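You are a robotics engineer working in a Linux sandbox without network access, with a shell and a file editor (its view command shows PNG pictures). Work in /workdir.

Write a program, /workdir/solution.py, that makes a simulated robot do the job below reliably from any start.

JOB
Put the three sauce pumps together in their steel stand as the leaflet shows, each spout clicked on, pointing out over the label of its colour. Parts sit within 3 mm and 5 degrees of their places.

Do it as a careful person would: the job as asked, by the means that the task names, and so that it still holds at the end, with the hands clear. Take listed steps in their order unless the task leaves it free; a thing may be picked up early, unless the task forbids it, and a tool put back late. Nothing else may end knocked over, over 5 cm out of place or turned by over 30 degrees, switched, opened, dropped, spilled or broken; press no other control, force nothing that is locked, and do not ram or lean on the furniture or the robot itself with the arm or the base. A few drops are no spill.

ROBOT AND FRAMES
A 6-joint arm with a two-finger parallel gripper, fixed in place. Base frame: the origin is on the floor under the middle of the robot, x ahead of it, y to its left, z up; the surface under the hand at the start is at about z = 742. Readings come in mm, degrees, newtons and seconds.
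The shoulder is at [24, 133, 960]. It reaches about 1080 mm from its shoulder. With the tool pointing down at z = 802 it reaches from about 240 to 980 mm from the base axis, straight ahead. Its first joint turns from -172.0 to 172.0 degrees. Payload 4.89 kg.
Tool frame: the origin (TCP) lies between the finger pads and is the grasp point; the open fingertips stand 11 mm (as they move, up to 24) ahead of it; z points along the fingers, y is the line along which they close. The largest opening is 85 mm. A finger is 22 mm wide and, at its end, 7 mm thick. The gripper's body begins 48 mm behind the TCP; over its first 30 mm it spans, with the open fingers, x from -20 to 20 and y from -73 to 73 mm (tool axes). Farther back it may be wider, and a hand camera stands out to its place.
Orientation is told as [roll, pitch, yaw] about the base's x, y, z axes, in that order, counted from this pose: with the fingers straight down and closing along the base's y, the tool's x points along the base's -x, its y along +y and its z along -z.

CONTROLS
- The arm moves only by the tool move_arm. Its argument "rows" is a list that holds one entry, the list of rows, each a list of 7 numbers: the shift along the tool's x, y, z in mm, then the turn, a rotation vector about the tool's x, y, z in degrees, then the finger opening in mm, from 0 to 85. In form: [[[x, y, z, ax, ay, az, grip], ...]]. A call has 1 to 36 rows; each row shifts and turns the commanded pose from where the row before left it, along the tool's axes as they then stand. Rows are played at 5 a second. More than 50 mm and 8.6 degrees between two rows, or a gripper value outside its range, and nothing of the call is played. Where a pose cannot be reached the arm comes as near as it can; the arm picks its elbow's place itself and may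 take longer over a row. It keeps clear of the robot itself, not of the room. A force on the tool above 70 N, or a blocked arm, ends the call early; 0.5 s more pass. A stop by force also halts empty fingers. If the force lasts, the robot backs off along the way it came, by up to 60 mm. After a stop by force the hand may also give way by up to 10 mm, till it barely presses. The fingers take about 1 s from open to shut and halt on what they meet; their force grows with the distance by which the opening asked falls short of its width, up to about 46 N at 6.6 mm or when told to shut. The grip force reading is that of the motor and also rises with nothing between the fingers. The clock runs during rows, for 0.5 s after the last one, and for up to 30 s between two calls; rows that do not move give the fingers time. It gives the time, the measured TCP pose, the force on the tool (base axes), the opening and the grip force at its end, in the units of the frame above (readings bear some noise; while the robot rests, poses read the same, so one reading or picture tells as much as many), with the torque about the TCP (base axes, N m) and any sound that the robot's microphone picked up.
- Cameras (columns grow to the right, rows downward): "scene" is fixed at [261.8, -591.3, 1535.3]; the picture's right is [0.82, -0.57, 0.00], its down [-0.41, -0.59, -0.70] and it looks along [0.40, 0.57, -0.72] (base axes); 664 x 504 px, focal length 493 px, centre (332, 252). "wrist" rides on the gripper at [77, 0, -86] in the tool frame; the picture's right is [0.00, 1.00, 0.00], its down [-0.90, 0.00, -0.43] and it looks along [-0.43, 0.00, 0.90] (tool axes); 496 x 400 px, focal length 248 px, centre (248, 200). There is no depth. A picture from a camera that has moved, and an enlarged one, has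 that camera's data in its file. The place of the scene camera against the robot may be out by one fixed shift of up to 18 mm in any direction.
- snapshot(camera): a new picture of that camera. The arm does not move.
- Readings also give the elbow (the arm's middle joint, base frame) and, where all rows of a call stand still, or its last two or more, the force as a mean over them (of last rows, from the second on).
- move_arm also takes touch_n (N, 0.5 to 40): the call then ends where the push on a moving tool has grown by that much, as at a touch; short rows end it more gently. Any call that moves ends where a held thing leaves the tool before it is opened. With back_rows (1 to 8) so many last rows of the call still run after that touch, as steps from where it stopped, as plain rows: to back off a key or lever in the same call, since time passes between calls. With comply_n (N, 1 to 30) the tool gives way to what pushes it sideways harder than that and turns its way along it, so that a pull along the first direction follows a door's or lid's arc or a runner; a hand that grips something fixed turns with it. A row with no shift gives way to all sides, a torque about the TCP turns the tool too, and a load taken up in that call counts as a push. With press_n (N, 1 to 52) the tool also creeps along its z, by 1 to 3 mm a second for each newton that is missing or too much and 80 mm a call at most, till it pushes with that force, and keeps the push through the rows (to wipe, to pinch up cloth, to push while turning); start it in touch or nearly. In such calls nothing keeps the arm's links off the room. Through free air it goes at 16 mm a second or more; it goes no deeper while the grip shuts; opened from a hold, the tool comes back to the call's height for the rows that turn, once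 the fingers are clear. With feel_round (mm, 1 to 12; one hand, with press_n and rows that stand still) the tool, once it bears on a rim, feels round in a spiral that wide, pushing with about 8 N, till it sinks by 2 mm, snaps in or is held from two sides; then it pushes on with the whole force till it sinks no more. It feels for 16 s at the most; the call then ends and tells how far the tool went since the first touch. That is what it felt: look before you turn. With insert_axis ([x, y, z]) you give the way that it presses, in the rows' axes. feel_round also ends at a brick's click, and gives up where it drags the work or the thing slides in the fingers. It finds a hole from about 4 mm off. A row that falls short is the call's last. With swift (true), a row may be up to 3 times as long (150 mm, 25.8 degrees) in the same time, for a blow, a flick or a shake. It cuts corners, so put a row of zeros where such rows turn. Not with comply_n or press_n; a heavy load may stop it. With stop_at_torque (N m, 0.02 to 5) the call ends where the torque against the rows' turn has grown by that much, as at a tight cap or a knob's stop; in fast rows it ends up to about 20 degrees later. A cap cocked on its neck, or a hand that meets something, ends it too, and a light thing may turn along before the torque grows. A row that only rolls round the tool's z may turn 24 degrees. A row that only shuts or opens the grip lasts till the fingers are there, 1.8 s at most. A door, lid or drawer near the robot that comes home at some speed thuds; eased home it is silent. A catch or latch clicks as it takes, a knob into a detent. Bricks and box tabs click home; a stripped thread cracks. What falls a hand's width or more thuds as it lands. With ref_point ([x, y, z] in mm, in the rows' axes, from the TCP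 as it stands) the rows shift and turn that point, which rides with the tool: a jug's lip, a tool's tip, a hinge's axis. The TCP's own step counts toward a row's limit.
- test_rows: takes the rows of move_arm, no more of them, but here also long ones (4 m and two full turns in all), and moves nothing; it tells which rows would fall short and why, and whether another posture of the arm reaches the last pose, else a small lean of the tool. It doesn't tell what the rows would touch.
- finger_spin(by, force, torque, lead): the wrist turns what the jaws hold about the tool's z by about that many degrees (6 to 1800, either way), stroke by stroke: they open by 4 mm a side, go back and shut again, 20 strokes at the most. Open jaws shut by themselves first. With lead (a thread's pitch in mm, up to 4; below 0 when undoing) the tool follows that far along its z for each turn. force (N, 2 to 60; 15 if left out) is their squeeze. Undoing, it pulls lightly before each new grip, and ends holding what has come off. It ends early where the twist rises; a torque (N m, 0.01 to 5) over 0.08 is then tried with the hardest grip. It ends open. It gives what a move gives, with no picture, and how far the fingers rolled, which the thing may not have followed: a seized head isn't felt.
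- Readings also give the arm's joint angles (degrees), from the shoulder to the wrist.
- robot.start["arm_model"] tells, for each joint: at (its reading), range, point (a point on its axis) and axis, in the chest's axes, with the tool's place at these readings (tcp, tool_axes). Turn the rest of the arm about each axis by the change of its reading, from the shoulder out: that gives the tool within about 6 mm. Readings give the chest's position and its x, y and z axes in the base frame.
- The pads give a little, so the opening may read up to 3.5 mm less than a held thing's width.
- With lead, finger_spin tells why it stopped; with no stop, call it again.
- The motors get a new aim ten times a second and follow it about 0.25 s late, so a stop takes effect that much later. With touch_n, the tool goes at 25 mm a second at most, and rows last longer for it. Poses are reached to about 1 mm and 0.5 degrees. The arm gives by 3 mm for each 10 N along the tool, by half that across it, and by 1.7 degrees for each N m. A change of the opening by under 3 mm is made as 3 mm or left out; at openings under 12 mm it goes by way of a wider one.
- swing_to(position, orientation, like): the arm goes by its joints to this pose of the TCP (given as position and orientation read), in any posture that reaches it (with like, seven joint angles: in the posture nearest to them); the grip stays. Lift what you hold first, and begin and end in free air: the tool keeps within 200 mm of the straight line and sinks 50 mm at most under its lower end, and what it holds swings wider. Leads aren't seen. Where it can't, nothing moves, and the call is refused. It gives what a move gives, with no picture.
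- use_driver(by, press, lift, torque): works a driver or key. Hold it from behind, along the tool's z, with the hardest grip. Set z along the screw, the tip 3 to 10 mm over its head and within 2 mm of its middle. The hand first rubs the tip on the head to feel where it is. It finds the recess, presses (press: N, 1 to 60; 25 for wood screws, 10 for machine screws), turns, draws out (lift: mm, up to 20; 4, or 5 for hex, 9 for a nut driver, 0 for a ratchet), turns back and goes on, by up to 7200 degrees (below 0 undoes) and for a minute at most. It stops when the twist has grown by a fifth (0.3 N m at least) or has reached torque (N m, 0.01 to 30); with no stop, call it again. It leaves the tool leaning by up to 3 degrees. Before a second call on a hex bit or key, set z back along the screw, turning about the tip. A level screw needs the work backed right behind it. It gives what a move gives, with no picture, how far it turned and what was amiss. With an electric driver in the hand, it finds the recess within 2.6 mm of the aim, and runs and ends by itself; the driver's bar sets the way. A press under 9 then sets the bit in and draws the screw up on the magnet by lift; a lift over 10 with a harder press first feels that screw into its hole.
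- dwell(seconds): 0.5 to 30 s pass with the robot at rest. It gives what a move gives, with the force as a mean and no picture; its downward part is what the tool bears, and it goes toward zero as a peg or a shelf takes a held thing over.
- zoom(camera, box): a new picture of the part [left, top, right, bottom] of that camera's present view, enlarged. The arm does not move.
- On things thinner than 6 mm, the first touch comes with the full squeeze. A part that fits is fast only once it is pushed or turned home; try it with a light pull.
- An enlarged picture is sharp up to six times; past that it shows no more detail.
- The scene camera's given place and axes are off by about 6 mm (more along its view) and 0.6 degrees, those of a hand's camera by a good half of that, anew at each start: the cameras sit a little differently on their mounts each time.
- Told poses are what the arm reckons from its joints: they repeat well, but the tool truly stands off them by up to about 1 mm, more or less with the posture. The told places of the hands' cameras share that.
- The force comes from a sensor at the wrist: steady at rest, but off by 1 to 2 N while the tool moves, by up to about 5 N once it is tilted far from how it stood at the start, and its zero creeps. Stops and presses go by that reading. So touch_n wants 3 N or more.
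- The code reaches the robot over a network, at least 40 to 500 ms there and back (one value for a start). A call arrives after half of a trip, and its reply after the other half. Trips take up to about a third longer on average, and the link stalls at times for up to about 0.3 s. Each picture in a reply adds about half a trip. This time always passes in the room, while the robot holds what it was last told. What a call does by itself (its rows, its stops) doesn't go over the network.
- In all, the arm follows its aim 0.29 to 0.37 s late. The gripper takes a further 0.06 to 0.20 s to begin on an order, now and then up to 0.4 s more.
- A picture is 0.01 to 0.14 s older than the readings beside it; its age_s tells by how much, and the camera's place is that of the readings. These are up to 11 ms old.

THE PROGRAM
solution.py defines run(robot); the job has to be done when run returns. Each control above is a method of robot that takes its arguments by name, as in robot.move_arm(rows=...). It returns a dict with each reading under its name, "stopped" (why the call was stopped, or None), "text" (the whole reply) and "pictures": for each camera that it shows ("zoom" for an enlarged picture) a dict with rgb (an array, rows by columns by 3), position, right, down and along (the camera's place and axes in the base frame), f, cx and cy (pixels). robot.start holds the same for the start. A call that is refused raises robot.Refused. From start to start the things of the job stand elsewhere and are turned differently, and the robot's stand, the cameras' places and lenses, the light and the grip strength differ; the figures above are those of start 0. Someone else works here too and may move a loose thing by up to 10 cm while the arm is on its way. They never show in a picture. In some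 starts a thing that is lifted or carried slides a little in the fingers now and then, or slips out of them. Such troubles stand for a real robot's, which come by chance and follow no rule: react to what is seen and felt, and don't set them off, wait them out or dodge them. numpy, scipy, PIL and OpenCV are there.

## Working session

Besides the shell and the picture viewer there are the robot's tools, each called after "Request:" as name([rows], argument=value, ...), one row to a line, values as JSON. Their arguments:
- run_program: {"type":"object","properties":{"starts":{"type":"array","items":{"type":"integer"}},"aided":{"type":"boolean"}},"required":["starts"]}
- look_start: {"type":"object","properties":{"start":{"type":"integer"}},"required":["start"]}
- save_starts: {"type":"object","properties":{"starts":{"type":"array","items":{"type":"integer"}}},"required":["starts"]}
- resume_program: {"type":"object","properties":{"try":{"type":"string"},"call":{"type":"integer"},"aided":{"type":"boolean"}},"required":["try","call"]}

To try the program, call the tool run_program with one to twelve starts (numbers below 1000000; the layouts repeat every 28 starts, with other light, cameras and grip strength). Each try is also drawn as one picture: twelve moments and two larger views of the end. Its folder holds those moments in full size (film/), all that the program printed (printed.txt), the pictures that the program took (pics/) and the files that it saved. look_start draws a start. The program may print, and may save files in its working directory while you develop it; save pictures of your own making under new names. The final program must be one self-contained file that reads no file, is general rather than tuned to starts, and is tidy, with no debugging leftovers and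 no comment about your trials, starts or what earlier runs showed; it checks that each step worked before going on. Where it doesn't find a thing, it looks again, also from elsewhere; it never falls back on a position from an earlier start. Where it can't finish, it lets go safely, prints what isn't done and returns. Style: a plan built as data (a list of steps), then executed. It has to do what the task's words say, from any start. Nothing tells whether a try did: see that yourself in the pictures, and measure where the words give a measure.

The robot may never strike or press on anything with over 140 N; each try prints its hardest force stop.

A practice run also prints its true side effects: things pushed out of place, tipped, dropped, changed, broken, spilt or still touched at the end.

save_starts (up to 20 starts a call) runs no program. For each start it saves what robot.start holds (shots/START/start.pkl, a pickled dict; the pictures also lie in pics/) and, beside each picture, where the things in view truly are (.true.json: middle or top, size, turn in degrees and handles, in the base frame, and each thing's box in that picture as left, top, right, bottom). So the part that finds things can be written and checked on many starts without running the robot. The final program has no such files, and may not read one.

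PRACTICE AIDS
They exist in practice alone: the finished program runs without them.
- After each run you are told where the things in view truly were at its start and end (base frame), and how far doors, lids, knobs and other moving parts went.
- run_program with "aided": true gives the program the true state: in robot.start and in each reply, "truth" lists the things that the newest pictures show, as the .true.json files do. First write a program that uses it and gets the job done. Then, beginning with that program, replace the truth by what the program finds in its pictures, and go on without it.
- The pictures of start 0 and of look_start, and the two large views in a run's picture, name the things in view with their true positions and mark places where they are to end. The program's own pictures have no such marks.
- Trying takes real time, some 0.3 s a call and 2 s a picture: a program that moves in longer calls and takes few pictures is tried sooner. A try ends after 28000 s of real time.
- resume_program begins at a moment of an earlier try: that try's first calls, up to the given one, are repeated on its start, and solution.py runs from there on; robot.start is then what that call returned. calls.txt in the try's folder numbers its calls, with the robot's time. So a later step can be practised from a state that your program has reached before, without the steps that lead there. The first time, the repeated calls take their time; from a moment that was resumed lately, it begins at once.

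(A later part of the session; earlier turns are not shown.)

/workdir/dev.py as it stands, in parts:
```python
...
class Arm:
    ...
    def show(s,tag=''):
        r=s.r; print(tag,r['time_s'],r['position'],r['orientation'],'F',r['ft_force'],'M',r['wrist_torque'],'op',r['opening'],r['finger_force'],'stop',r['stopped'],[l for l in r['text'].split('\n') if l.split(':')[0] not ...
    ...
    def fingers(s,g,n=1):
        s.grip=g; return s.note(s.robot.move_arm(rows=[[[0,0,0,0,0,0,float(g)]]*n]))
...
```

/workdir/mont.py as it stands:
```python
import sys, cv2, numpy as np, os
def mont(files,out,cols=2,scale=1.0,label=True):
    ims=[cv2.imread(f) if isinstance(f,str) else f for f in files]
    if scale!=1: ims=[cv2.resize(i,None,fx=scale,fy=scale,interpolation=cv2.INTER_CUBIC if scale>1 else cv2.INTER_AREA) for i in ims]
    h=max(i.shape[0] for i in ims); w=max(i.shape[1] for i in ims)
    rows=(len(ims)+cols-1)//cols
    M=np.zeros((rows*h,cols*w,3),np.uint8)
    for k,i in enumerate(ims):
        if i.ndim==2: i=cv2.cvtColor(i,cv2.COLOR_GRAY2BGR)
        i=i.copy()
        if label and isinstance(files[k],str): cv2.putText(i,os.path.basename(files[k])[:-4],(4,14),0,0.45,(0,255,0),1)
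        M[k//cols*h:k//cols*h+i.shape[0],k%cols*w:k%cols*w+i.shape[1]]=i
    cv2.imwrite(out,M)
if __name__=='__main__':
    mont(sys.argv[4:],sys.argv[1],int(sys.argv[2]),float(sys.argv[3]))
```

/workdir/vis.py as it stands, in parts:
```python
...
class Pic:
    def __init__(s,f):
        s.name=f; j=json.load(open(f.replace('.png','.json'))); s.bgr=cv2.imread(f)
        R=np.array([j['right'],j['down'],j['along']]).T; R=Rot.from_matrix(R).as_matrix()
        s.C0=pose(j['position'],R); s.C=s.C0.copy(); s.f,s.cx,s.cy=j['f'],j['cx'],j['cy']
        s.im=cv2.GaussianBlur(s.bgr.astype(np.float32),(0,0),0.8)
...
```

View /workdir/tmp/a.png

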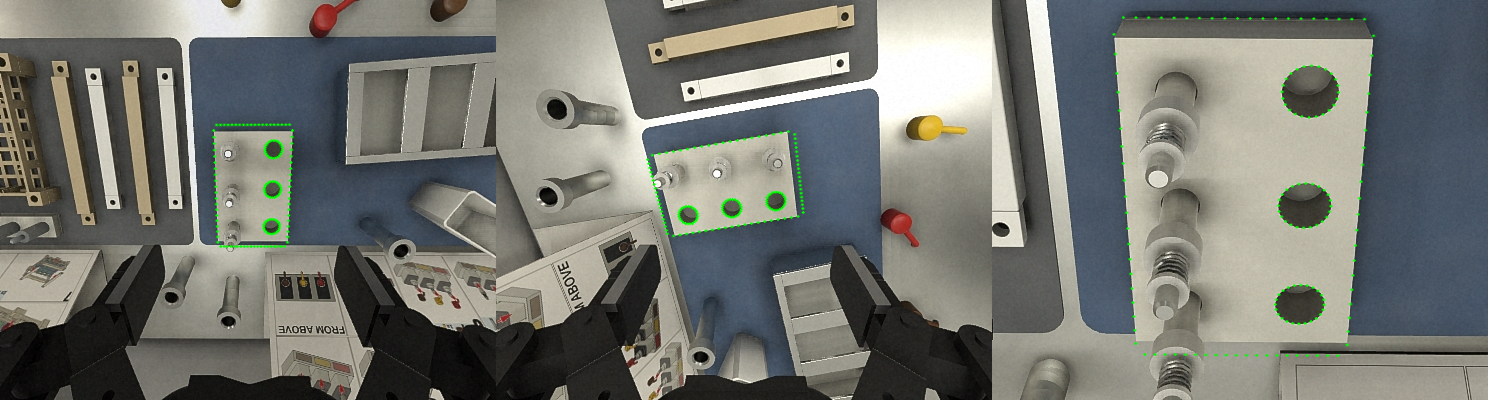

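```bash
mkdir -p /workdir/src; cd /workdir; cat > src/a_head.py <<'EOF'
"""Put three sauce pumps together in their steel stand.

The job is a list of steps (make_plan) in the leaflet's order: pots, lids, barrels,
plungers, spouts. Things are found by fitting their edges to the pictures. For each step
the robot looks at the part, picks it up, measures how it lies in the fingers, puts it in
under force guard, and looks whether it sits. Units are mm, degrees and newtons.
"""
import itertools
from dataclasses import dataclass, field
from functools import lru_cache

import cv2
import numpy as np
from numpy.linalg import inv, norm
from scipy.spatial.transform import Rotation


class Trouble(Exception):
    """Something went wrong that another attempt may put right."""


class Dropped(Trouble):
    """The held part has left the fingers."""


# ---------------------------------------------------------------- poses

UP = np.array([0.0, 0.0, 1.0])


def pose(x=0.0, y=0.0, z=0.0, roll=0.0, pitch=0.0, yaw=0.0):
    a = np.radians([roll, pitch, yaw])
    (cr, cp, cy), (sr, sp, sy) = np.cos(a), np.sin(a)
    return np.array([[cy * cp, cy * sp * sr - sy * cr, cy * sp * cr + sy * sr, x],
                     [sy * cp, sy * sp * sr + cy * cr, sy * sp * cr - cy * sr, y],
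                     [-sp, cp * sr, cp * cr, z],
                     [0.0, 0.0, 0.0, 1.0]])


def twist(v):
    """The pose given by a shift and a rotation vector."""
    T = pose(*v[:3])
    T[:3, :3] = Rotation.from_rotvec(v[3:], degrees=True).as_matrix()
    return T


def untwist(T):
    return np.r_[T[:3, 3], Rotation.from_matrix(T[:3, :3]).as_rotvec(degrees=True)]


def apply(T, points):
    return np.asarray(points, float) @ T[:3, :3].T + T[:3, 3]


def raised(T, dz):
    return pose(z=dz) @ T


def heading(v):
    return np.degrees(np.arctan2(v[1], v[0]))


def tilt(T):
    return np.degrees(np.arccos(np.clip(T[2, 2], -1, 1)))


def wrap(angle, period=360.0):
    return (angle + period / 2) % period - period / 2


def unit(v):
    return v / (norm(v, axis=-1, keepdims=True) + 1e-12)
EOF
cat > src/b_shapes.py <<'EOF'


# ---------------------------------------------------------------- shapes

def outline(hx, hy, radius):
    """The corners of a rounded rectangle, anticlockwise."""
    arc = np.radians(np.linspace(0, 90, 9 if radius == hx else 5 if radius else 1))
    points = []
    for k, (sx, sy) in enumerate([(1, 1), (-1, 1), (-1, -1), (1, -1)]):
        a = (arc[:-1] if radius == hx == hy else arc) + k * np.pi / 2
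        points.append(np.c_[sx * (hx - radius) + radius * np.cos(a),
                            sy * (hy - radius) + radius * np.sin(a)])
    return np.vstack(points)


def edge(a, b, face1, face2, sharp, spacing):
    """Samples of an edge: point, direction, its two faces' normals, whether it is sharp."""
    n = max(1, round(norm(b - a) / spacing))
    points = a + (b - a) * ((np.arange(n) + 0.5) / n)[:, None]
    return np.c_[points, np.tile(np.r_[unit(b - a), face1, face2, sharp], (n, 1))]


class Solid:
    """A convex prism or frustum on a rounded rectangle. Blunt rims show only as outline."""

    def __init__(self, hx, hy, radius, z0, z1, inset=(0, 0), at=pose(), blunt=(False, False),
                 shows=True):
        rings = []
        for z, d in zip((z0, z1), inset):
            ring = outline(hx - d, hy - d, radius - d if radius else 0)
            rings.append(apply(at, np.c_[ring, np.full(len(ring), z)]))
        self.low, self.high = rings
        self.axis, self.blunt, self.shows = at[:3, 2], blunt, shows
        self.sides = unit(np.cross(np.roll(self.low, -1, 0) - self.low, self.high - self.low))
        self.normals = np.vstack([self.sides, -self.axis, self.axis])
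        self.offsets = (self.normals * np.vstack([self.low, self.low[0], self.high[0]])).sum(1)
        self.corners = np.vstack(rings)

    def edges(self, spacing):
        rows = []
        for i, side in enumerate(self.sides):
            j, before = (i + 1) % len(self.sides), self.sides[i - 1]
            rows += [edge(self.low[i], self.low[j], side, -self.axis, not self.blunt[0], spacing),
                     edge(self.high[i], self.high[j], side, self.axis, not self.blunt[1], spacing),
                     edge(self.low[i], self.high[i], side, before, side @ before < 0.5, spacing)]
        return np.vstack(rows)

    def gap(self, points):
        return (points @ self.normals.T - self.offsets).max(1)

    def hides(self, points, eye):
        start = points @ self.normals.T - self.offsets + 0.4
        rate = (eye - points) @ self.normals.T
        crossing = -start / np.where(abs(rate) < 1e-9, 1e-9, rate)
        enter = np.where(rate < -1e-9, crossing, 0).max(1)
        leave = np.where(rate >= -1e-9, crossing, 1).min(1)
        return np.maximum(enter, 0) < np.minimum(leave, 1)


def disc(radius, z0, z1, **options):
    return Solid(radius, radius, radius, z0, z1, **options)


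def box(x0, x1, y0, y1, z0, z1, at=pose()):
    return Solid((x1 - x0) / 2, (y1 - y0) / 2, 0, z0, z1, at=at @ pose((x0 + x1) / 2, (y0 + y1) / 2))


def mouth(hx, hy, radius, z, x=0.0, y=0.0):
    """The rim of an opening in an upward face."""
    ring = outline(hx, hy, radius) + [x, y]
    return np.c_[ring, np.full(len(ring), z)]


class Shape:
    """Convex solids, and the edges by which they are recognised."""

    def __init__(self, solids, mouths=(), spacing=3.0):
        self.solids = solids
        rows = [s.edges(spacing) for s in solids if s.shows]
        rows += [edge(a, b, UP, UP, True, spacing)
                 for ring in mouths for a, b in zip(ring, np.roll(ring, -1, 0))]
        self.edges = np.vstack(rows)
        self.hull = np.vstack([s.edges(10.0)[:, :3] for s in solids] + [s.corners for s in solids])
        self.hull = self.hull[np.unique(np.round(self.hull / 4), axis=0, return_index=True)[1]]
        self.corners = np.vstack([s.corners for s in solids])
        self.centre = (self.corners.min(0) + self.corners.max(0)) / 2
        self.radius = norm(self.corners - self.centre, axis=1).max()

    def gap(self, points):
        return np.min([s.gap(points) for s in self.solids], axis=0)

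    def hides(self, points, eye):
        return np.any([s.hides(points, eye) for s in self.solids], axis=0)

    def seen_from(self, eye):
        """Points and directions of the edges that show to an eye in the shape's frame."""
        e = self.edges
        sight = eye - e[:, :3]
        front1, front2 = (sight * e[:, 6:9]).sum(1) > 0, (sight * e[:, 9:12]).sum(1) > 0
        e = e[np.where(e[:, 12] > 0, front1 | front2, front1 != front2)]
        e = e[~self.hides(e[:, :3], eye)]
        return e[:, :3], e[:, 3:6]


@dataclass(frozen=True)
class Rest:
    """A way a thing can lie on the table, and the heights of the edges it then shows."""
    levels: tuple
    height: float = 0.0
    roll: float = 0.0
    pitch: float = 0.0
    period: float = 360.0

    def pose(self, x, y, z, yaw):
        return pose(x, y, z + self.height, self.roll, self.pitch, yaw)


@dataclass(frozen=True)
class Grip:
    """A place where the pads can hold a part: its width, and where the fingertips come."""
    width: float
    tips: tuple
    turns: tuple
    leans: tuple
    squeeze: float
    cost: float = 0.0


@dataclass(eq=False)
class Kind:
    """A kind of thing. Its frame has z up when it is upright; period is its symmetry."""
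    name: str
    shape: Shape
    period: float
    rests: tuple
    paint: tuple = ()
    grips: tuple = ()
    seat: np.ndarray = None
    entry: float = 0.0


BAY_PITCH = 86.0
BAYS = (-BAY_PITCH, 0.0, BAY_PITCH)
ALL_ROUND = tuple(range(0, 360, 15))
LEANS = (0, 12, -12, 24, -24, 34, 44)

MAT = Kind("mat", Shape([Solid(165, 390, 15, -1, 0)], spacing=12), 180,
           (Rest((0,), period=180),),
           paint=tuple(itertools.product((-150, -50, 50, 150), range(-375, 376, 75), (0,))))

STAND = Kind("stand", Shape([box(-135, 135, -65.8, 65.8, 0, 50)],
                            [mouth(28.6, 54.4, 0, 50, x) for x in BAYS], spacing=6), 180,
             (Rest((50,), period=180),))

DRAINER = Kind("drainer", Shape([box(-58, 58, -89, 89, 0, 30)],
                                [mouth(13, 13, 13, 30, -31, y) for y in (-62, 0, 62)], spacing=6), 360,
               (Rest((30,)),))

POT = Kind("pot", Shape([Solid(29, 54.8, 8, 0, 90, inset=(2.7, 0))], [mouth(26.4, 52.3, 5.5, 90)]), 180,
           (Rest((90,), period=180),),
           paint=((27.7, 30, 90), (27.7, -30, 90), (-27.7, 30, 90), (-27.7, -30, 90)),
           grips=(Grip(58, (0, 0, 64), (90, 270), LEANS, 5),
                  Grip(58, (0, 22, 64), (90, 270), LEANS, 5, 15),
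                  Grip(58, (0, -22, 64), (90, 270), LEANS, 5, 15)),
           seat=pose(z=8), entry=42)

LID = Kind("lid", Shape([Solid(25.2, 51, 5, 0, 7, at=pose(y=25)),
                         Solid(28.9, 54.8, 8, 7, 11, at=pose(y=25)),
                         disc(19, 11, 27)], [mouth(14.7, 14.7, 14.7, 27)]), 360,
           (Rest((11, 27)),),
           paint=tuple(itertools.product((-20, 0, 20), (35, 55, 70), (11,))),
           grips=(Grip(38, (0, 0, 14), (90, 270), LEANS[:5], 38),
                  Grip(38, (0, 0, 14), ALL_ROUND, LEANS[:5], 38, 12)),
           seat=pose(y=-25, z=83), entry=7)

BARREL = Kind("barrel", Shape([disc(12.5, 0, 4, inset=(2.5, 0), blunt=(False, True)),
                               disc(12.5, 4, 94, blunt=(True, False)), disc(18, 94, 109)],
                              [mouth(11.5, 11.5, 11.5, 109), mouth(9.5, 9.5, 9.5, 107)]), 0,
              (Rest((109,), period=0), Rest((15,), 12.3, pitch=86.5)),
              grips=(Grip(36, (0, 0, 96), ALL_ROUND, LEANS, 36),),
              seat=pose(z=-67), entry=94)

PLUNGER = Kind("plunger", Shape([disc(9, 0, 3, inset=(2, 0), blunt=(False, True)),
                                 disc(9, 3, 60, blunt=(True, False)), disc(13, 60, 72),
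                                 disc(7.5, 72, 91, shows=False), disc(9, 91, 94), disc(5, 94, 104.4),
                                 disc(5, 104.4, 106, inset=(0, 1.4))]), 0,
               (Rest((76, 98), 4, period=0), Rest((12,), 8.8, pitch=86)),
               grips=(Grip(26, (0, 0, 62.5), ALL_ROUND, LEANS, 26),),
               seat=pose(z=49), entry=60)

SPOUT = Kind("spout", Shape([disc(16, 0, 25, blunt=(False, True)),
                             disc(16, 25, 27, inset=(0, 2.6), blunt=(True, True)),
                             disc(13.4, 27, 28.5, inset=(0, 6), blunt=(True, True)),
                             disc(4.3, 14, 48, at=pose(z=19.7, roll=90), blunt=(True, True)),
                             disc(4.3, 0, 15, at=pose(y=-48, z=19.7, roll=140), blunt=(True, False))],
                            spacing=2.0), 360,
             (Rest((22,)),),
             paint=((0, 0, 28), (9, 0, 27), (-9, 0, 27), (0, 9, 27), (0, -9, 27), (0, -30, 22), (0, -42, 22)),
             grips=(Grip(32, (0, 0, 7), (90,), LEANS, 32), Grip(32, (0, 0, 7), (70, 110), LEANS, 32, 8),
                    Grip(32, (0, 0, 7), (270, 250, 290), LEANS, 32, 25)),
             seat=pose(z=94.5), entry=11.5)

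# The leaflet's order: each kind sits on the one before it.
STACK = (POT, LID, BARREL, PLUNGER, SPOUT)
HUES = {"red": 0.0, "brown": 24.0, "yellow": 46.0}

# The fixed things round the mat, in its frame (x away from the robot).
TABLE_Z = 741.0
LEAFLET = Shape([box(0, 2, -271, 149, 0, 304, at=pose(173, pitch=30.3))], spacing=12)
FURNITURE = (LEAFLET,
             Shape([box(175, 330, -271, 149, 0, 6), box(265, 330, -271, 149, 0, 160)], spacing=50),
             Shape([box(0, 60, -990, -565, 0, 304, at=pose(173, pitch=30.3))], spacing=50),
             Shape([box(-135, 130, -990, -405, 0, 18)], spacing=50))
BACK_WALL, SIDE_WALL = 367.0, 548.0


@dataclass(eq=False)
class Thing:
    kind: Kind
    T: np.ndarray
    score: float = 1.0
    colour: str = ""

    @property
    def centre(self):
        return apply(self.T, self.kind.shape.centre)

    @property
    def body(self):
        return self.kind.shape, self.T


def fingertip(opening):
    """How far the fingertips stand ahead of the TCP."""
    return np.interp(opening, [0, 26, 38, 50, 58, 70, 85], [24, 24.5, 23.9, 22, 20.3, 17, 11])


@lru_cache(maxsize=None)
def hand_shape(opening):
    half, tip = opening / 2, fingertip(opening)
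    solids = [box(-20, 20, -43, 43, -112, -49), disc(40, -215, -110, shows=False),
              box(38, 98, -16, 16, -125, -84), box(-56, -32, -16, 16, -123, -82)]
    for side in (pose(), pose(yaw=180)):
        knuckle = max(half + 34, 60)
        solids += [box(-11, 11, half, half + 7, tip - 38, tip, side),
                   box(-8, 8, half + 6, half + 14, tip - 38, tip - 6, side),
                   box(-16, 16, half - 1, half + 34, tip - 56, tip - 38, side),
                   box(-20, 20, max(half - 22, 7), knuckle, tip - 110, tip - 56, side)]
    return Shape(solids, spacing=50)
EOF
cat > src/c_vision.py <<'EOF'


# ---------------------------------------------------------------- seeing

class Picture:
    """A picture, its camera, and what of the hand was in front of it."""

    def __init__(self, data, mount=pose(), hand=None):
        self.told = pose(*data["position"])
        axes = np.array([data["right"], data["down"], data["along"]], float).T
        self.told[:3, :3] = Rotation.from_matrix(axes).as_matrix()
        self.T = self.told @ mount
        self.f, self.middle = data["f"], np.array([data["cx"], data["cy"]]) - 0.5
        self.hand = hand
        self.rgb = np.asarray(data["rgb"], np.float32)
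        self.size = np.array(self.rgb.shape[1::-1])
        self.smooth = cv2.GaussianBlur(self.rgb, (0, 0), 0.8)
        self.slopes = [cv2.Sobel(self.smooth, cv2.CV_32F, dx, 1 - dx, scale=0.125) for dx in (1, 0)]
        strength = norm(np.dstack(self.slopes), axis=2)
        self.noise = max(0.35, float(np.percentile(strength[self.smooth.max(2) < 245], 30)))

    def local(self, points):
        return (points - self.T[:3, 3]) @ self.T[:3, :3]

    def pixels(self, points):
        q = self.local(points)
        return self.middle + self.f * q[..., :2] / np.maximum(q[..., 2:], 1.0)

    def sees(self, points, others=()):
        """Which points lie in the picture, hidden neither by the hand nor by other bodies."""
        uv = self.pixels(points)
        seen = ((uv > 3) & (uv < self.size - 4)).all(1)
        eye = self.T[:3, 3]
        for shape, T in [*others, *([self.hand] if self.hand else [])]:
            rays, to_body = unit(points - eye), apply(T, shape.centre) - eye
            near = seen & (norm(np.cross(rays, to_body), axis=1) < shape.radius)
            if near.any():
                back = inv(T)
                seen[near] = ~shape.hides(apply(back, points[near]), apply(back, eye))
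        return seen

    def colours(self, points, others=()):
        """White-balanced colours at those of the points that show."""
        uv = np.round(self.pixels(points[self.sees(points, others)])).astype(int)
        return self.smooth[uv[:, 1], uv[:, 0]]

    def edge_field(self, origin, shape, cell, z):
        """Edge directions (as doubled angles) on a level grid at height z, and its coverage."""
        step = cell / 2
        x, y = np.meshgrid(*(origin[k] + (np.arange(2 * shape[1 - k]) - 0.5) * step for k in (0, 1)))
        points = np.dstack([x, y, np.full_like(x, z)])
        uv = self.pixels(points).astype(np.float32)
        stride = step * self.f / (self.T[2, 3] - z)
        source = cv2.GaussianBlur(self.smooth, (0, 0), 0.4 * stride) if stride > 1.5 else self.smooth
        flat = cv2.remap(source, uv, None, cv2.INTER_LINEAR, borderMode=cv2.BORDER_REPLICATE)
        gx, gy = (cv2.Sobel(flat, cv2.CV_32F, dx, 1 - dx, scale=0.125) for dx in (1, 0))
        xx, yy, xy = (np.einsum("ijk,ijk->ij", a, b) for a, b in ((gx, gx), (gy, gy), (gx, gy)))
        floor = (2.5 * self.noise * min(stride, 1.0)) ** 2
        weight = 1 / (0.6 * (xx + yy) + 0.6 * cv2.GaussianBlur(xx + yy, (0, 0), 3) + floor)
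        directions = np.dstack([(xx - yy) * weight, 2 * xy * weight])
        coarse = points[4::8, 4::8]
        covered = self.sees(coarse.reshape(-1, 3)).reshape(coarse.shape[:2]).astype(np.float32)
        covered = cv2.resize(cv2.erode(covered, np.ones((2, 2))), shape[::-1])
        return cv2.resize(directions, shape[::-1], interpolation=cv2.INTER_AREA), covered

    def misfit(self, points, directions, reach):
        """Match model edge points to picture edges up to about reach (mm) away.

        Gives each point's offset in mm, its edge strength (0 to 1), and the direction
        in space in which moving the point makes the offset grow.
        """
        uv, q = self.pixels(points), self.local(points)
        along = unit(self.pixels(points + 0.1 * directions) - uv)
        across = np.c_[-along[:, 1], along[:, 0]]
        scale = self.f / q[:, 2]
        width = np.maximum(reach * scale, 1.2)
        steps = np.arange(-np.ceil(1.6 * width.max()) - 1, np.ceil(1.6 * width.max()) + 1.5)
        line = uv[:, None] + across[:, None] * steps[:, None]
        gx, gy = (sum(cv2.remap(g, (line + k * along[:, None]).astype(np.float32), None, cv2.INTER_CUBIC,
                                borderMode=cv2.BORDER_REPLICATE) for k in (-1.5, 0, 1.5)) / 3
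                  for g in self.slopes)
        normal, tangent = (norm(gx * d[:, 0, None, None] + gy * d[:, 1, None, None], axis=2)
                           for d in (across, along))
        a, b, c = normal[:, :-2], normal[:, 1:-1], normal[:, 2:]
        offset = steps[1:-1] + 0.5 * (a - c) / np.minimum(a - 2 * b + c, -1e-6)
        clear = np.maximum(b - 1.5 * tangent[:, 1:-1], 0) * ((b >= a) & (b >= c)) / self.noise
        best = np.argmax(np.sqrt(clear) * np.exp(-0.5 * (offset / width[:, None]) ** 2), 1)
        row = np.arange(len(points))
        strength = np.clip((clear[row, best] - 1.0) / 2.0, 0, 1)
        outward = np.c_[across, -(across * q[:, :2]).sum(1) / q[:, 2]] @ self.T[:3, :3].T
        return np.where(strength > 0, -offset[row, best] / scale, 0), strength, outward, scale


def matches(picture, shape, T, others, reach):
    """Weighted edge matches of a shape in a picture, or None where it is out of view."""
    points, directions = shape.seen_from(apply(inv(T), picture.T[:3, 3]))
    points, directions = apply(T, points), directions @ T[:3, :3].T
    seen = picture.sees(points, others)
    if seen.sum() < 12:
        return None
    points = points[seen]
    offset, strength, outward, scale = picture.misfit(points, directions[seen], reach)
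    blur = 0.15 + 0.4 / scale
    weight = strength / (1 + (offset / (0.4 * reach + blur)) ** 2) ** 2 / blur ** 2 / 8
    support = strength / (1 + (offset / (1.6 * blur)) ** 4)
    return points, offset, outward, weight, support


def leverage(frame, points, outward):
    """How the offsets change with a small twist given in a frame."""
    arm, push = apply(inv(frame), points), outward @ frame[:3, :3]
    return np.c_[push, np.radians(np.cross(arm, push))]


def fit(shape, T, pictures, slack, others=(), frame=None, start=np.zeros(6), reach=(3, 2, 1.2, 0.7, 0.5)):
    """Fit a shape's edges to pictures; gives its pose and the share of its edges that show.

    slack is how far it may be expected to shift along and turn about the axes of frame.
    """
    frame = pose(*apply(T, shape.centre)) if frame is None else frame
    stiffness, v, support = 1 / np.square(slack), np.array(start, float), []
    for r in (*reach, reach[-1]):
        now = frame @ twist(v) @ inv(frame) @ T
        H, g, support = np.diag(stiffness), stiffness * v, []
        for picture in pictures:
            found = matches(picture, shape, now, others, r)
            if found:
                points, offset, outward, weight, shown = found
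                J = leverage(frame @ pose(*v[:3]), points, outward)
                H, g = H + J.T @ (J * weight[:, None]), g + J.T @ (offset * weight)
                support.append(shown)
        v -= np.linalg.solve(H, g)
    support = np.concatenate(support) if support else np.zeros(1)
    return frame @ twist(v) @ inv(frame) @ T, support.sum() / (len(support) + 10)


@lru_cache(maxsize=None)
def stencil(kind, rest, yaw, cell):
    """What edge_field gives round a thing that rests so, turned by yaw."""
    T = rest.pose(0, 0, 0, yaw)
    points, directions = kind.shape.seen_from(apply(inv(T), [0.01, 0.02, 5000]))
    points, directions = apply(T, points), directions @ T[:3, :3].T
    points[:, :2] -= apply(T, kind.shape.centre)[:2]
    half = int(kind.shape.radius / cell) + 3
    image = np.zeros((2 * half + 1, 2 * half + 1, 2 * len(rest.levels)), np.float32)
    angle = 2 * np.arctan2(directions[:, 0], -directions[:, 1])
    u, v = np.round(points[:, :2] / cell + half).astype(int).T
    count = 0
    for k, level in enumerate(rest.levels):
        near = (abs(points[:, 2] - level) < 4.5) & (abs(directions[:, 2]) < 0.4)
        np.add.at(image, (v[near], u[near], 2 * k), np.cos(angle[near]))
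        np.add.at(image, (v[near], u[near], 2 * k + 1), np.sin(angle[near]))
        count += near.sum()
    return cv2.GaussianBlur(image, (0, 0), 0.6) / count


def spot(kind, rest, pictures, low, high, floor, count, cell=2.0):
    """The likeliest poses of a thing resting so with its middle between two corners."""
    half = int(kind.shape.radius / cell) + 3
    origin = np.asarray(low[:2]) - half * cell
    shape = tuple(int(n) + 2 * half + 1 for n in (np.subtract(high[:2], low[:2]) / cell)[::-1])
    layers = []
    for level in rest.levels:
        fields = [p.edge_field(origin, shape, cell, floor + level) for p in pictures]
        cover = np.maximum(sum(c for _, c in fields), 1.0 + 0.5 * (len(pictures) > 2))
        layers.append(sum(f * c[..., None] for f, c in fields) / cover[..., None])
    layers = np.dstack(layers).astype(np.float32)
    turns = int(np.radians(rest.period) * kind.shape.radius / cell / 2.2) + 1
    best, best_yaw = -1.0, 0.0
    for yaw in np.arange(turns) * rest.period / turns:
        score = cv2.matchTemplate(layers, stencil(kind, rest, yaw, cell), cv2.TM_CCORR)
        best, best_yaw = np.maximum(best, score), np.where(score > best, yaw, best_yaw)
    found = []
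    for _ in range(count):
        v, u = np.unravel_index(np.argmax(best), best.shape)
        T = rest.pose(0, 0, floor, best_yaw[v, u])
        T[:2, 3] += np.add(low[:2], [u * cell, v * cell]) - apply(T, kind.shape.centre)[:2]
        found.append((T, float(best[v, u])))
        cv2.circle(best, (int(u), int(v)), 5, -1.0, -1)
    return found
EOF
cat > build.sh <<'EOF'
cd /workdir; cat src/[a-z]_*.py > sol.py
EOF
sh build.sh; cat > t4.py <<'EOF'
from sol import *
import pickle, json, time
from mont import mont
np.set_printoptions(suppress=True,precision=2,linewidth=180)
def overlay(p,bodies,s=1):
    im=cv2.resize(np.ascontiguousarray(p.rgb[:,:,::-1]).astype(np.uint8),None,fx=s,fy=s,interpolation=cv2.INTER_CUBIC)
    for sh,T in bodies:
        P=apply(T,sh.seen_from(apply(inv(T),p.T[:3,3]))[0]); P=P[p.sees(P)]
        for u in (p.pixels(P)+.5)*s-.5: cv2.circle(im,(int(u[0]*16),int(u[1]*16)),10,(0,255,0),-1,cv2.LINE_AA,4)
    return im
if __name__=='__main__':
  out=[];M={}
  for s in range(28):
    d=pickle.load(open(f'shots/{s}/start.pkl','rb')); p=Picture(d['pictures']['scene']); t=time.time()
    C=spot(MAT,MAT.rests[0],[p],[200,-800],[900,500],741,5,cell=6.0)
    R=[]
    for T,sc in C:
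        T,f=fit(MAT.shape,T,[p],[20,20,1,.1,.1,3],reach=(12,8,5,3,2))
        c=p.colours(apply(T,MAT.paint)); blue=np.mean(c[:,2]>1.25*c[:,0]+3)
        R.append((f*blue,f,blue,sc,T))
    R.sort(key=lambda r:-r[0]); T=R[0][-1]
    if T[:2,0]@T[:2,3]<0: T=T@pose(yaw=180)
    L,f=fit(LEAFLET,T,[p],[20,20,1,.1,.1,3],reach=(12,8,5,3,2))
    print(s,np.array(R[0][:4]),np.array(R[1][:4]),T[:3,3],heading(T[:,0]).round(1),'leaf',untwist(inv(T)@L),round(f,2),round(time.time()-t,1),round(p.noise,2))
    M[s]=T
    out.append(overlay(p,[(MAT.shape,T)]+[(f,T) for f in FURNITURE]))
  pickle.dump(M,open('tmp/mats.pkl','wb'))
  mont([out[i] for i in (0,9,11,15,21,25)],'tmp/a.png',3)
  Q={}
  for s in range(28):
    for t in json.load(open(f'shots/{s}/pics/000_scene.true.json'))['things']: Q.setdefault(t['name'].split()[-1],[]).append(apply(inv(M[s]),t['centre']))
  for k,v in Q.items(): print(k,np.min(v,0),np.max(v,0))
EOF
python3 t4.py
```

```text
Traceback (most recent call last):
  File "/workdir/t4.py", line 15, in <module>
    C=spot(MAT,MAT.rests[0],[p],[200,-800],[900,500],741,5,cell=6.0)
  File "/workdir/sol.py", line 492, in spot
    score = cv2.matchTemplate(layers, stencil(kind, rest, yaw, cell), cv2.TM_CCORR)
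cv2.error: OpenCV(4.12.0) /io/opencv/modules/imgproc/src/templmatch.cpp:1168: error: (-215:Assertion failed) (depth == CV_8U || depth == CV_32F) && type == _templ.type() && _img.dims() <= 2 in function 'matchTemplate'
```

View /workdir/tmp/a.png

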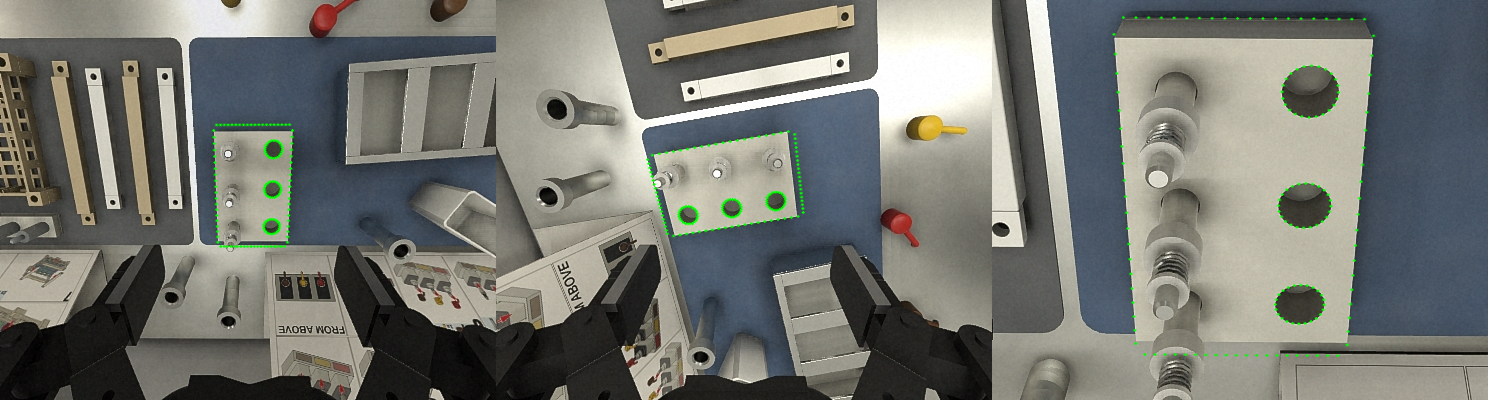

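```bash
cd /workdir; ls; ls src; cat build.sh; wc -l src/*; cat src/a_head.py; cat src/b_shapes.py
```

```text
__pycache__
build.sh
dev.py
flt.sh
mont.py
pics
runs
shots
sol.py
solution.py
src
start0
t1.py
t2.py
t3.py
t4.py
tmp
vis.py
a_head.py
b_shapes.py
c_vision.py
cd /workdir; cat src/[a-z]_*.py > sol.py
   72 src/a_head.py
  249 src/b_shapes.py
  180 src/c_vision.py
  501 total
"""Put three sauce pumps together in their steel stand.

The job is a list of steps (make_plan) in the leaflet's order: pots, lids, barrels,
plungers, spouts. Things are found by fitting their edges to the pictures. For each step
the robot looks at the part, picks it up, measures how it lies in the fingers, puts it in
under force guard, and looks whether it sits. Units are mm, degrees and newtons.
"""
import itertools
from dataclasses import dataclass, field
from functools import lru_cache

import cv2
import numpy as np
from numpy.linalg import inv, norm
from scipy.spatial.transform import Rotation


class Trouble(Exception):
    """Something went wrong that another attempt may put right."""


class Dropped(Trouble):
    """The held part has left the fingers."""


# ---------------------------------------------------------------- poses

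UP = np.array([0.0, 0.0, 1.0])


def pose(x=0.0, y=0.0, z=0.0, roll=0.0, pitch=0.0, yaw=0.0):
    a = np.radians([roll, pitch, yaw])
    (cr, cp, cy), (sr, sp, sy) = np.cos(a), np.sin(a)
    return np.array([[cy * cp, cy * sp * sr - sy * cr, cy * sp * cr + sy * sr, x],
                     [sy * cp, sy * sp * sr + cy * cr, sy * sp * cr - cy * sr, y],
                     [-sp, cp * sr, cp * cr, z],
                     [0.0, 0.0, 0.0, 1.0]])


def twist(v):
    """The pose given by a shift and a rotation vector."""
    T = pose(*v[:3])
    T[:3, :3] = Rotation.from_rotvec(v[3:], degrees=True).as_matrix()
    return T


def untwist(T):
    return np.r_[T[:3, 3], Rotation.from_matrix(T[:3, :3]).as_rotvec(degrees=True)]


def apply(T, points):
    return np.asarray(points, float) @ T[:3, :3].T + T[:3, 3]


def raised(T, dz):
    return pose(z=dz) @ T


def heading(v):
    return np.degrees(np.arctan2(v[1], v[0]))


def tilt(T):
    return np.degrees(np.arccos(np.clip(T[2, 2], -1, 1)))


def wrap(angle, period=360.0):
    return (angle + period / 2) % period - period / 2


def unit(v):
    return v / (norm(v, axis=-1, keepdims=True) + 1e-12)


# ---------------------------------------------------------------- shapes

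def outline(hx, hy, radius):
    """The corners of a rounded rectangle, anticlockwise."""
    arc = np.radians(np.linspace(0, 90, 9 if radius == hx else 5 if radius else 1))
    points = []
    for k, (sx, sy) in enumerate([(1, 1), (-1, 1), (-1, -1), (1, -1)]):
        a = (arc[:-1] if radius == hx == hy else arc) + k * np.pi / 2
        points.append(np.c_[sx * (hx - radius) + radius * np.cos(a),
                            sy * (hy - radius) + radius * np.sin(a)])
    return np.vstack(points)


def edge(a, b, face1, face2, sharp, spacing):
    """Samples of an edge: point, direction, its two faces' normals, whether it is sharp."""
    n = max(1, round(norm(b - a) / spacing))
    points = a + (b - a) * ((np.arange(n) + 0.5) / n)[:, None]
    return np.c_[points, np.tile(np.r_[unit(b - a), face1, face2, sharp], (n, 1))]


class Solid:
    """A convex prism or frustum on a rounded rectangle. Blunt rims show only as outline."""

    def __init__(self, hx, hy, radius, z0, z1, inset=(0, 0), at=pose(), blunt=(False, False),
                 shows=True):
        rings = []
        for z, d in zip((z0, z1), inset):
            ring = outline(hx - d, hy - d, radius - d if radius else 0)
            rings.append(apply(at, np.c_[ring, np.full(len(ring), z)]))
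        self.low, self.high = rings
        self.axis, self.blunt, self.shows = at[:3, 2], blunt, shows
        self.sides = unit(np.cross(np.roll(self.low, -1, 0) - self.low, self.high - self.low))
        self.normals = np.vstack([self.sides, -self.axis, self.axis])
        self.offsets = (self.normals * np.vstack([self.low, self.low[0], self.high[0]])).sum(1)
        self.corners = np.vstack(rings)

    def edges(self, spacing):
        rows = []
        for i, side in enumerate(self.sides):
            j, before = (i + 1) % len(self.sides), self.sides[i - 1]
            rows += [edge(self.low[i], self.low[j], side, -self.axis, not self.blunt[0], spacing),
                     edge(self.high[i], self.high[j], side, self.axis, not self.blunt[1], spacing),
                     edge(self.low[i], self.high[i], side, before, side @ before < 0.5, spacing)]
        return np.vstack(rows)

    def gap(self, points):
        return (points @ self.normals.T - self.offsets).max(1)

    def hides(self, points, eye):
        start = points @ self.normals.T - self.offsets + 0.4
        rate = (eye - points) @ self.normals.T
        crossing = -start / np.where(abs(rate) < 1e-9, 1e-9, rate)
        enter = np.where(rate < -1e-9, crossing, 0).max(1)
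        leave = np.where(rate >= -1e-9, crossing, 1).min(1)
        return np.maximum(enter, 0) < np.minimum(leave, 1)


def disc(radius, z0, z1, **options):
    return Solid(radius, radius, radius, z0, z1, **options)


def box(x0, x1, y0, y1, z0, z1, at=pose()):
    return Solid((x1 - x0) / 2, (y1 - y0) / 2, 0, z0, z1, at=at @ pose((x0 + x1) / 2, (y0 + y1) / 2))


def mouth(hx, hy, radius, z, x=0.0, y=0.0):
    """The rim of an opening in an upward face."""
    ring = outline(hx, hy, radius) + [x, y]
    return np.c_[ring, np.full(len(ring), z)]


class Shape:
    """Convex solids, and the edges by which they are recognised."""

    def __init__(self, solids, mouths=(), spacing=3.0):
        self.solids = solids
        rows = [s.edges(spacing) for s in solids if s.shows]
        rows += [edge(a, b, UP, UP, True, spacing)
                 for ring in mouths for a, b in zip(ring, np.roll(ring, -1, 0))]
        self.edges = np.vstack(rows)
        self.hull = np.vstack([s.edges(10.0)[:, :3] for s in solids] + [s.corners for s in solids])
        self.hull = self.hull[np.unique(np.round(self.hull / 4), axis=0, return_index=True)[1]]
        self.corners = np.vstack([s.corners for s in solids])
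        self.centre = (self.corners.min(0) + self.corners.max(0)) / 2
        self.radius = norm(self.corners - self.centre, axis=1).max()

    def gap(self, points):
        return np.min([s.gap(points) for s in self.solids], axis=0)

    def hides(self, points, eye):
        return np.any([s.hides(points, eye) for s in self.solids], axis=0)

    def seen_from(self, eye):
        """Points and directions of the edges that show to an eye in the shape's frame."""
        e = self.edges
        sight = eye - e[:, :3]
        front1, front2 = (sight * e[:, 6:9]).sum(1) > 0, (sight * e[:, 9:12]).sum(1) > 0
        e = e[np.where(e[:, 12] > 0, front1 | front2, front1 != front2)]
        e = e[~self.hides(e[:, :3], eye)]
        return e[:, :3], e[:, 3:6]


@dataclass(frozen=True)
class Rest:
    """A way a thing can lie on the table, and the heights of the edges it then shows."""
    levels: tuple
    height: float = 0.0
    roll: float = 0.0
    pitch: float = 0.0
    period: float = 360.0

    def pose(self, x, y, z, yaw):
        return pose(x, y, z + self.height, self.roll, self.pitch, yaw)


@dataclass(frozen=True)
class Grip:
    """A place where the pads can hold a part: its width, and where the fingertips come."""
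    width: float
    tips: tuple
    turns: tuple
    leans: tuple
    squeeze: float
    cost: float = 0.0


@dataclass(eq=False)
class Kind:
    """A kind of thing. Its frame has z up when it is upright; period is its symmetry."""
    name: str
    shape: Shape
    period: float
    rests: tuple
    paint: tuple = ()
    grips: tuple = ()
    seat: np.ndarray = None
    entry: float = 0.0


BAY_PITCH = 86.0
BAYS = (-BAY_PITCH, 0.0, BAY_PITCH)
ALL_ROUND = tuple(range(0, 360, 15))
LEANS = (0, 12, -12, 24, -24, 34, 44)

MAT = Kind("mat", Shape([Solid(165, 390, 15, -1, 0)], spacing=12), 180,
           (Rest((0,), period=180),),
           paint=tuple(itertools.product((-150, -50, 50, 150), range(-375, 376, 75), (0,))))

STAND = Kind("stand", Shape([box(-135, 135, -65.8, 65.8, 0, 50)],
                            [mouth(28.6, 54.4, 0, 50, x) for x in BAYS], spacing=6), 180,
             (Rest((50,), period=180),))

DRAINER = Kind("drainer", Shape([box(-58, 58, -89, 89, 0, 30)],
                                [mouth(13, 13, 13, 30, -31, y) for y in (-62, 0, 62)], spacing=6), 360,
               (Rest((30,)),))

POT = Kind("pot", Shape([Solid(29, 54.8, 8, 0, 90, inset=(2.7, 0))], [mouth(26.4, 52.3, 5.5, 90)]), 180,
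           (Rest((90,), period=180),),
           paint=((27.7, 30, 90), (27.7, -30, 90), (-27.7, 30, 90), (-27.7, -30, 90)),
           grips=(Grip(58, (0, 0, 64), (90, 270), LEANS, 5),
                  Grip(58, (0, 22, 64), (90, 270), LEANS, 5, 15),
                  Grip(58, (0, -22, 64), (90, 270), LEANS, 5, 15)),
           seat=pose(z=8), entry=42)

LID = Kind("lid", Shape([Solid(25.2, 51, 5, 0, 7, at=pose(y=25)),
                         Solid(28.9, 54.8, 8, 7, 11, at=pose(y=25)),
                         disc(19, 11, 27)], [mouth(14.7, 14.7, 14.7, 27)]), 360,
           (Rest((11, 27)),),
           paint=tuple(itertools.product((-20, 0, 20), (35, 55, 70), (11,))),
           grips=(Grip(38, (0, 0, 14), (90, 270), LEANS[:5], 38),
                  Grip(38, (0, 0, 14), ALL_ROUND, LEANS[:5], 38, 12)),
           seat=pose(y=-25, z=83), entry=7)

BARREL = Kind("barrel", Shape([disc(12.5, 0, 4, inset=(2.5, 0), blunt=(False, True)),
                               disc(12.5, 4, 94, blunt=(True, False)), disc(18, 94, 109)],
                              [mouth(11.5, 11.5, 11.5, 109), mouth(9.5, 9.5, 9.5, 107)]), 0,
              (Rest((109,), period=0), Rest((15,), 12.3, pitch=86.5)),
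              grips=(Grip(36, (0, 0, 96), ALL_ROUND, LEANS, 36),),
              seat=pose(z=-67), entry=94)

PLUNGER = Kind("plunger", Shape([disc(9, 0, 3, inset=(2, 0), blunt=(False, True)),
                                 disc(9, 3, 60, blunt=(True, False)), disc(13, 60, 72),
                                 disc(7.5, 72, 91, shows=False), disc(9, 91, 94), disc(5, 94, 104.4),
                                 disc(5, 104.4, 106, inset=(0, 1.4))]), 0,
               (Rest((76, 98), 4, period=0), Rest((12,), 8.8, pitch=86)),
               grips=(Grip(26, (0, 0, 62.5), ALL_ROUND, LEANS, 26),),
               seat=pose(z=49), entry=60)

SPOUT = Kind("spout", Shape([disc(16, 0, 25, blunt=(False, True)),
                             disc(16, 25, 27, inset=(0, 2.6), blunt=(True, True)),
                             disc(13.4, 27, 28.5, inset=(0, 6), blunt=(True, True)),
                             disc(4.3, 14, 48, at=pose(z=19.7, roll=90), blunt=(True, True)),
                             disc(4.3, 0, 15, at=pose(y=-48, z=19.7, roll=140), blunt=(True, False))],
                            spacing=2.0), 360,
             (Rest((22,)),),
             paint=((0, 0, 28), (9, 0, 27), (-9, 0, 27), (0, 9, 27), (0, -9, 27), (0, -30, 22), (0, -42, 22)),
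             grips=(Grip(32, (0, 0, 7), (90,), LEANS, 32), Grip(32, (0, 0, 7), (70, 110), LEANS, 32, 8),
                    Grip(32, (0, 0, 7), (270, 250, 290), LEANS, 32, 25)),
             seat=pose(z=94.5), entry=11.5)

# The leaflet's order: each kind sits on the one before it.
STACK = (POT, LID, BARREL, PLUNGER, SPOUT)
HUES = {"red": 0.0, "brown": 24.0, "yellow": 46.0}

# The fixed things round the mat, in its frame (x away from the robot).
TABLE_Z = 741.0
LEAFLET = Shape([box(0, 2, -271, 149, 0, 304, at=pose(173, pitch=30.3))], spacing=12)
FURNITURE = (LEAFLET,
             Shape([box(175, 330, -271, 149, 0, 6), box(265, 330, -271, 149, 0, 160)], spacing=50),
             Shape([box(0, 60, -990, -565, 0, 304, at=pose(173, pitch=30.3))], spacing=50),
             Shape([box(-135, 130, -990, -405, 0, 18)], spacing=50))
BACK_WALL, SIDE_WALL = 367.0, 548.0


@dataclass(eq=False)
class Thing:
    kind: Kind
    T: np.ndarray
    score: float = 1.0
    colour: str = ""

    @property
    def centre(self):
        return apply(self.T, self.kind.shape.centre)

    @property
    def body(self):
        return self.kind.shape, self.T


def fingertip(opening):
    """How far the fingertips stand ahead of the TCP."""
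    return np.interp(opening, [0, 26, 38, 50, 58, 70, 85], [24, 24.5, 23.9, 22, 20.3, 17, 11])


@lru_cache(maxsize=None)
def hand_shape(opening):
    half, tip = opening / 2, fingertip(opening)
    solids = [box(-20, 20, -43, 43, -112, -49), disc(40, -215, -110, shows=False),
              box(38, 98, -16, 16, -125, -84), box(-56, -32, -16, 16, -123, -82)]
    for side in (pose(), pose(yaw=180)):
        knuckle = max(half + 34, 60)
        solids += [box(-11, 11, half, half + 7, tip - 38, tip, side),
                   box(-8, 8, half + 6, half + 14, tip - 38, tip - 6, side),
                   box(-16, 16, half - 1, half + 34, tip - 56, tip - 38, side),
                   box(-20, 20, max(half - 22, 7), knuckle, tip - 110, tip - 56, side)]
    return Shape(solids, spacing=50)
```

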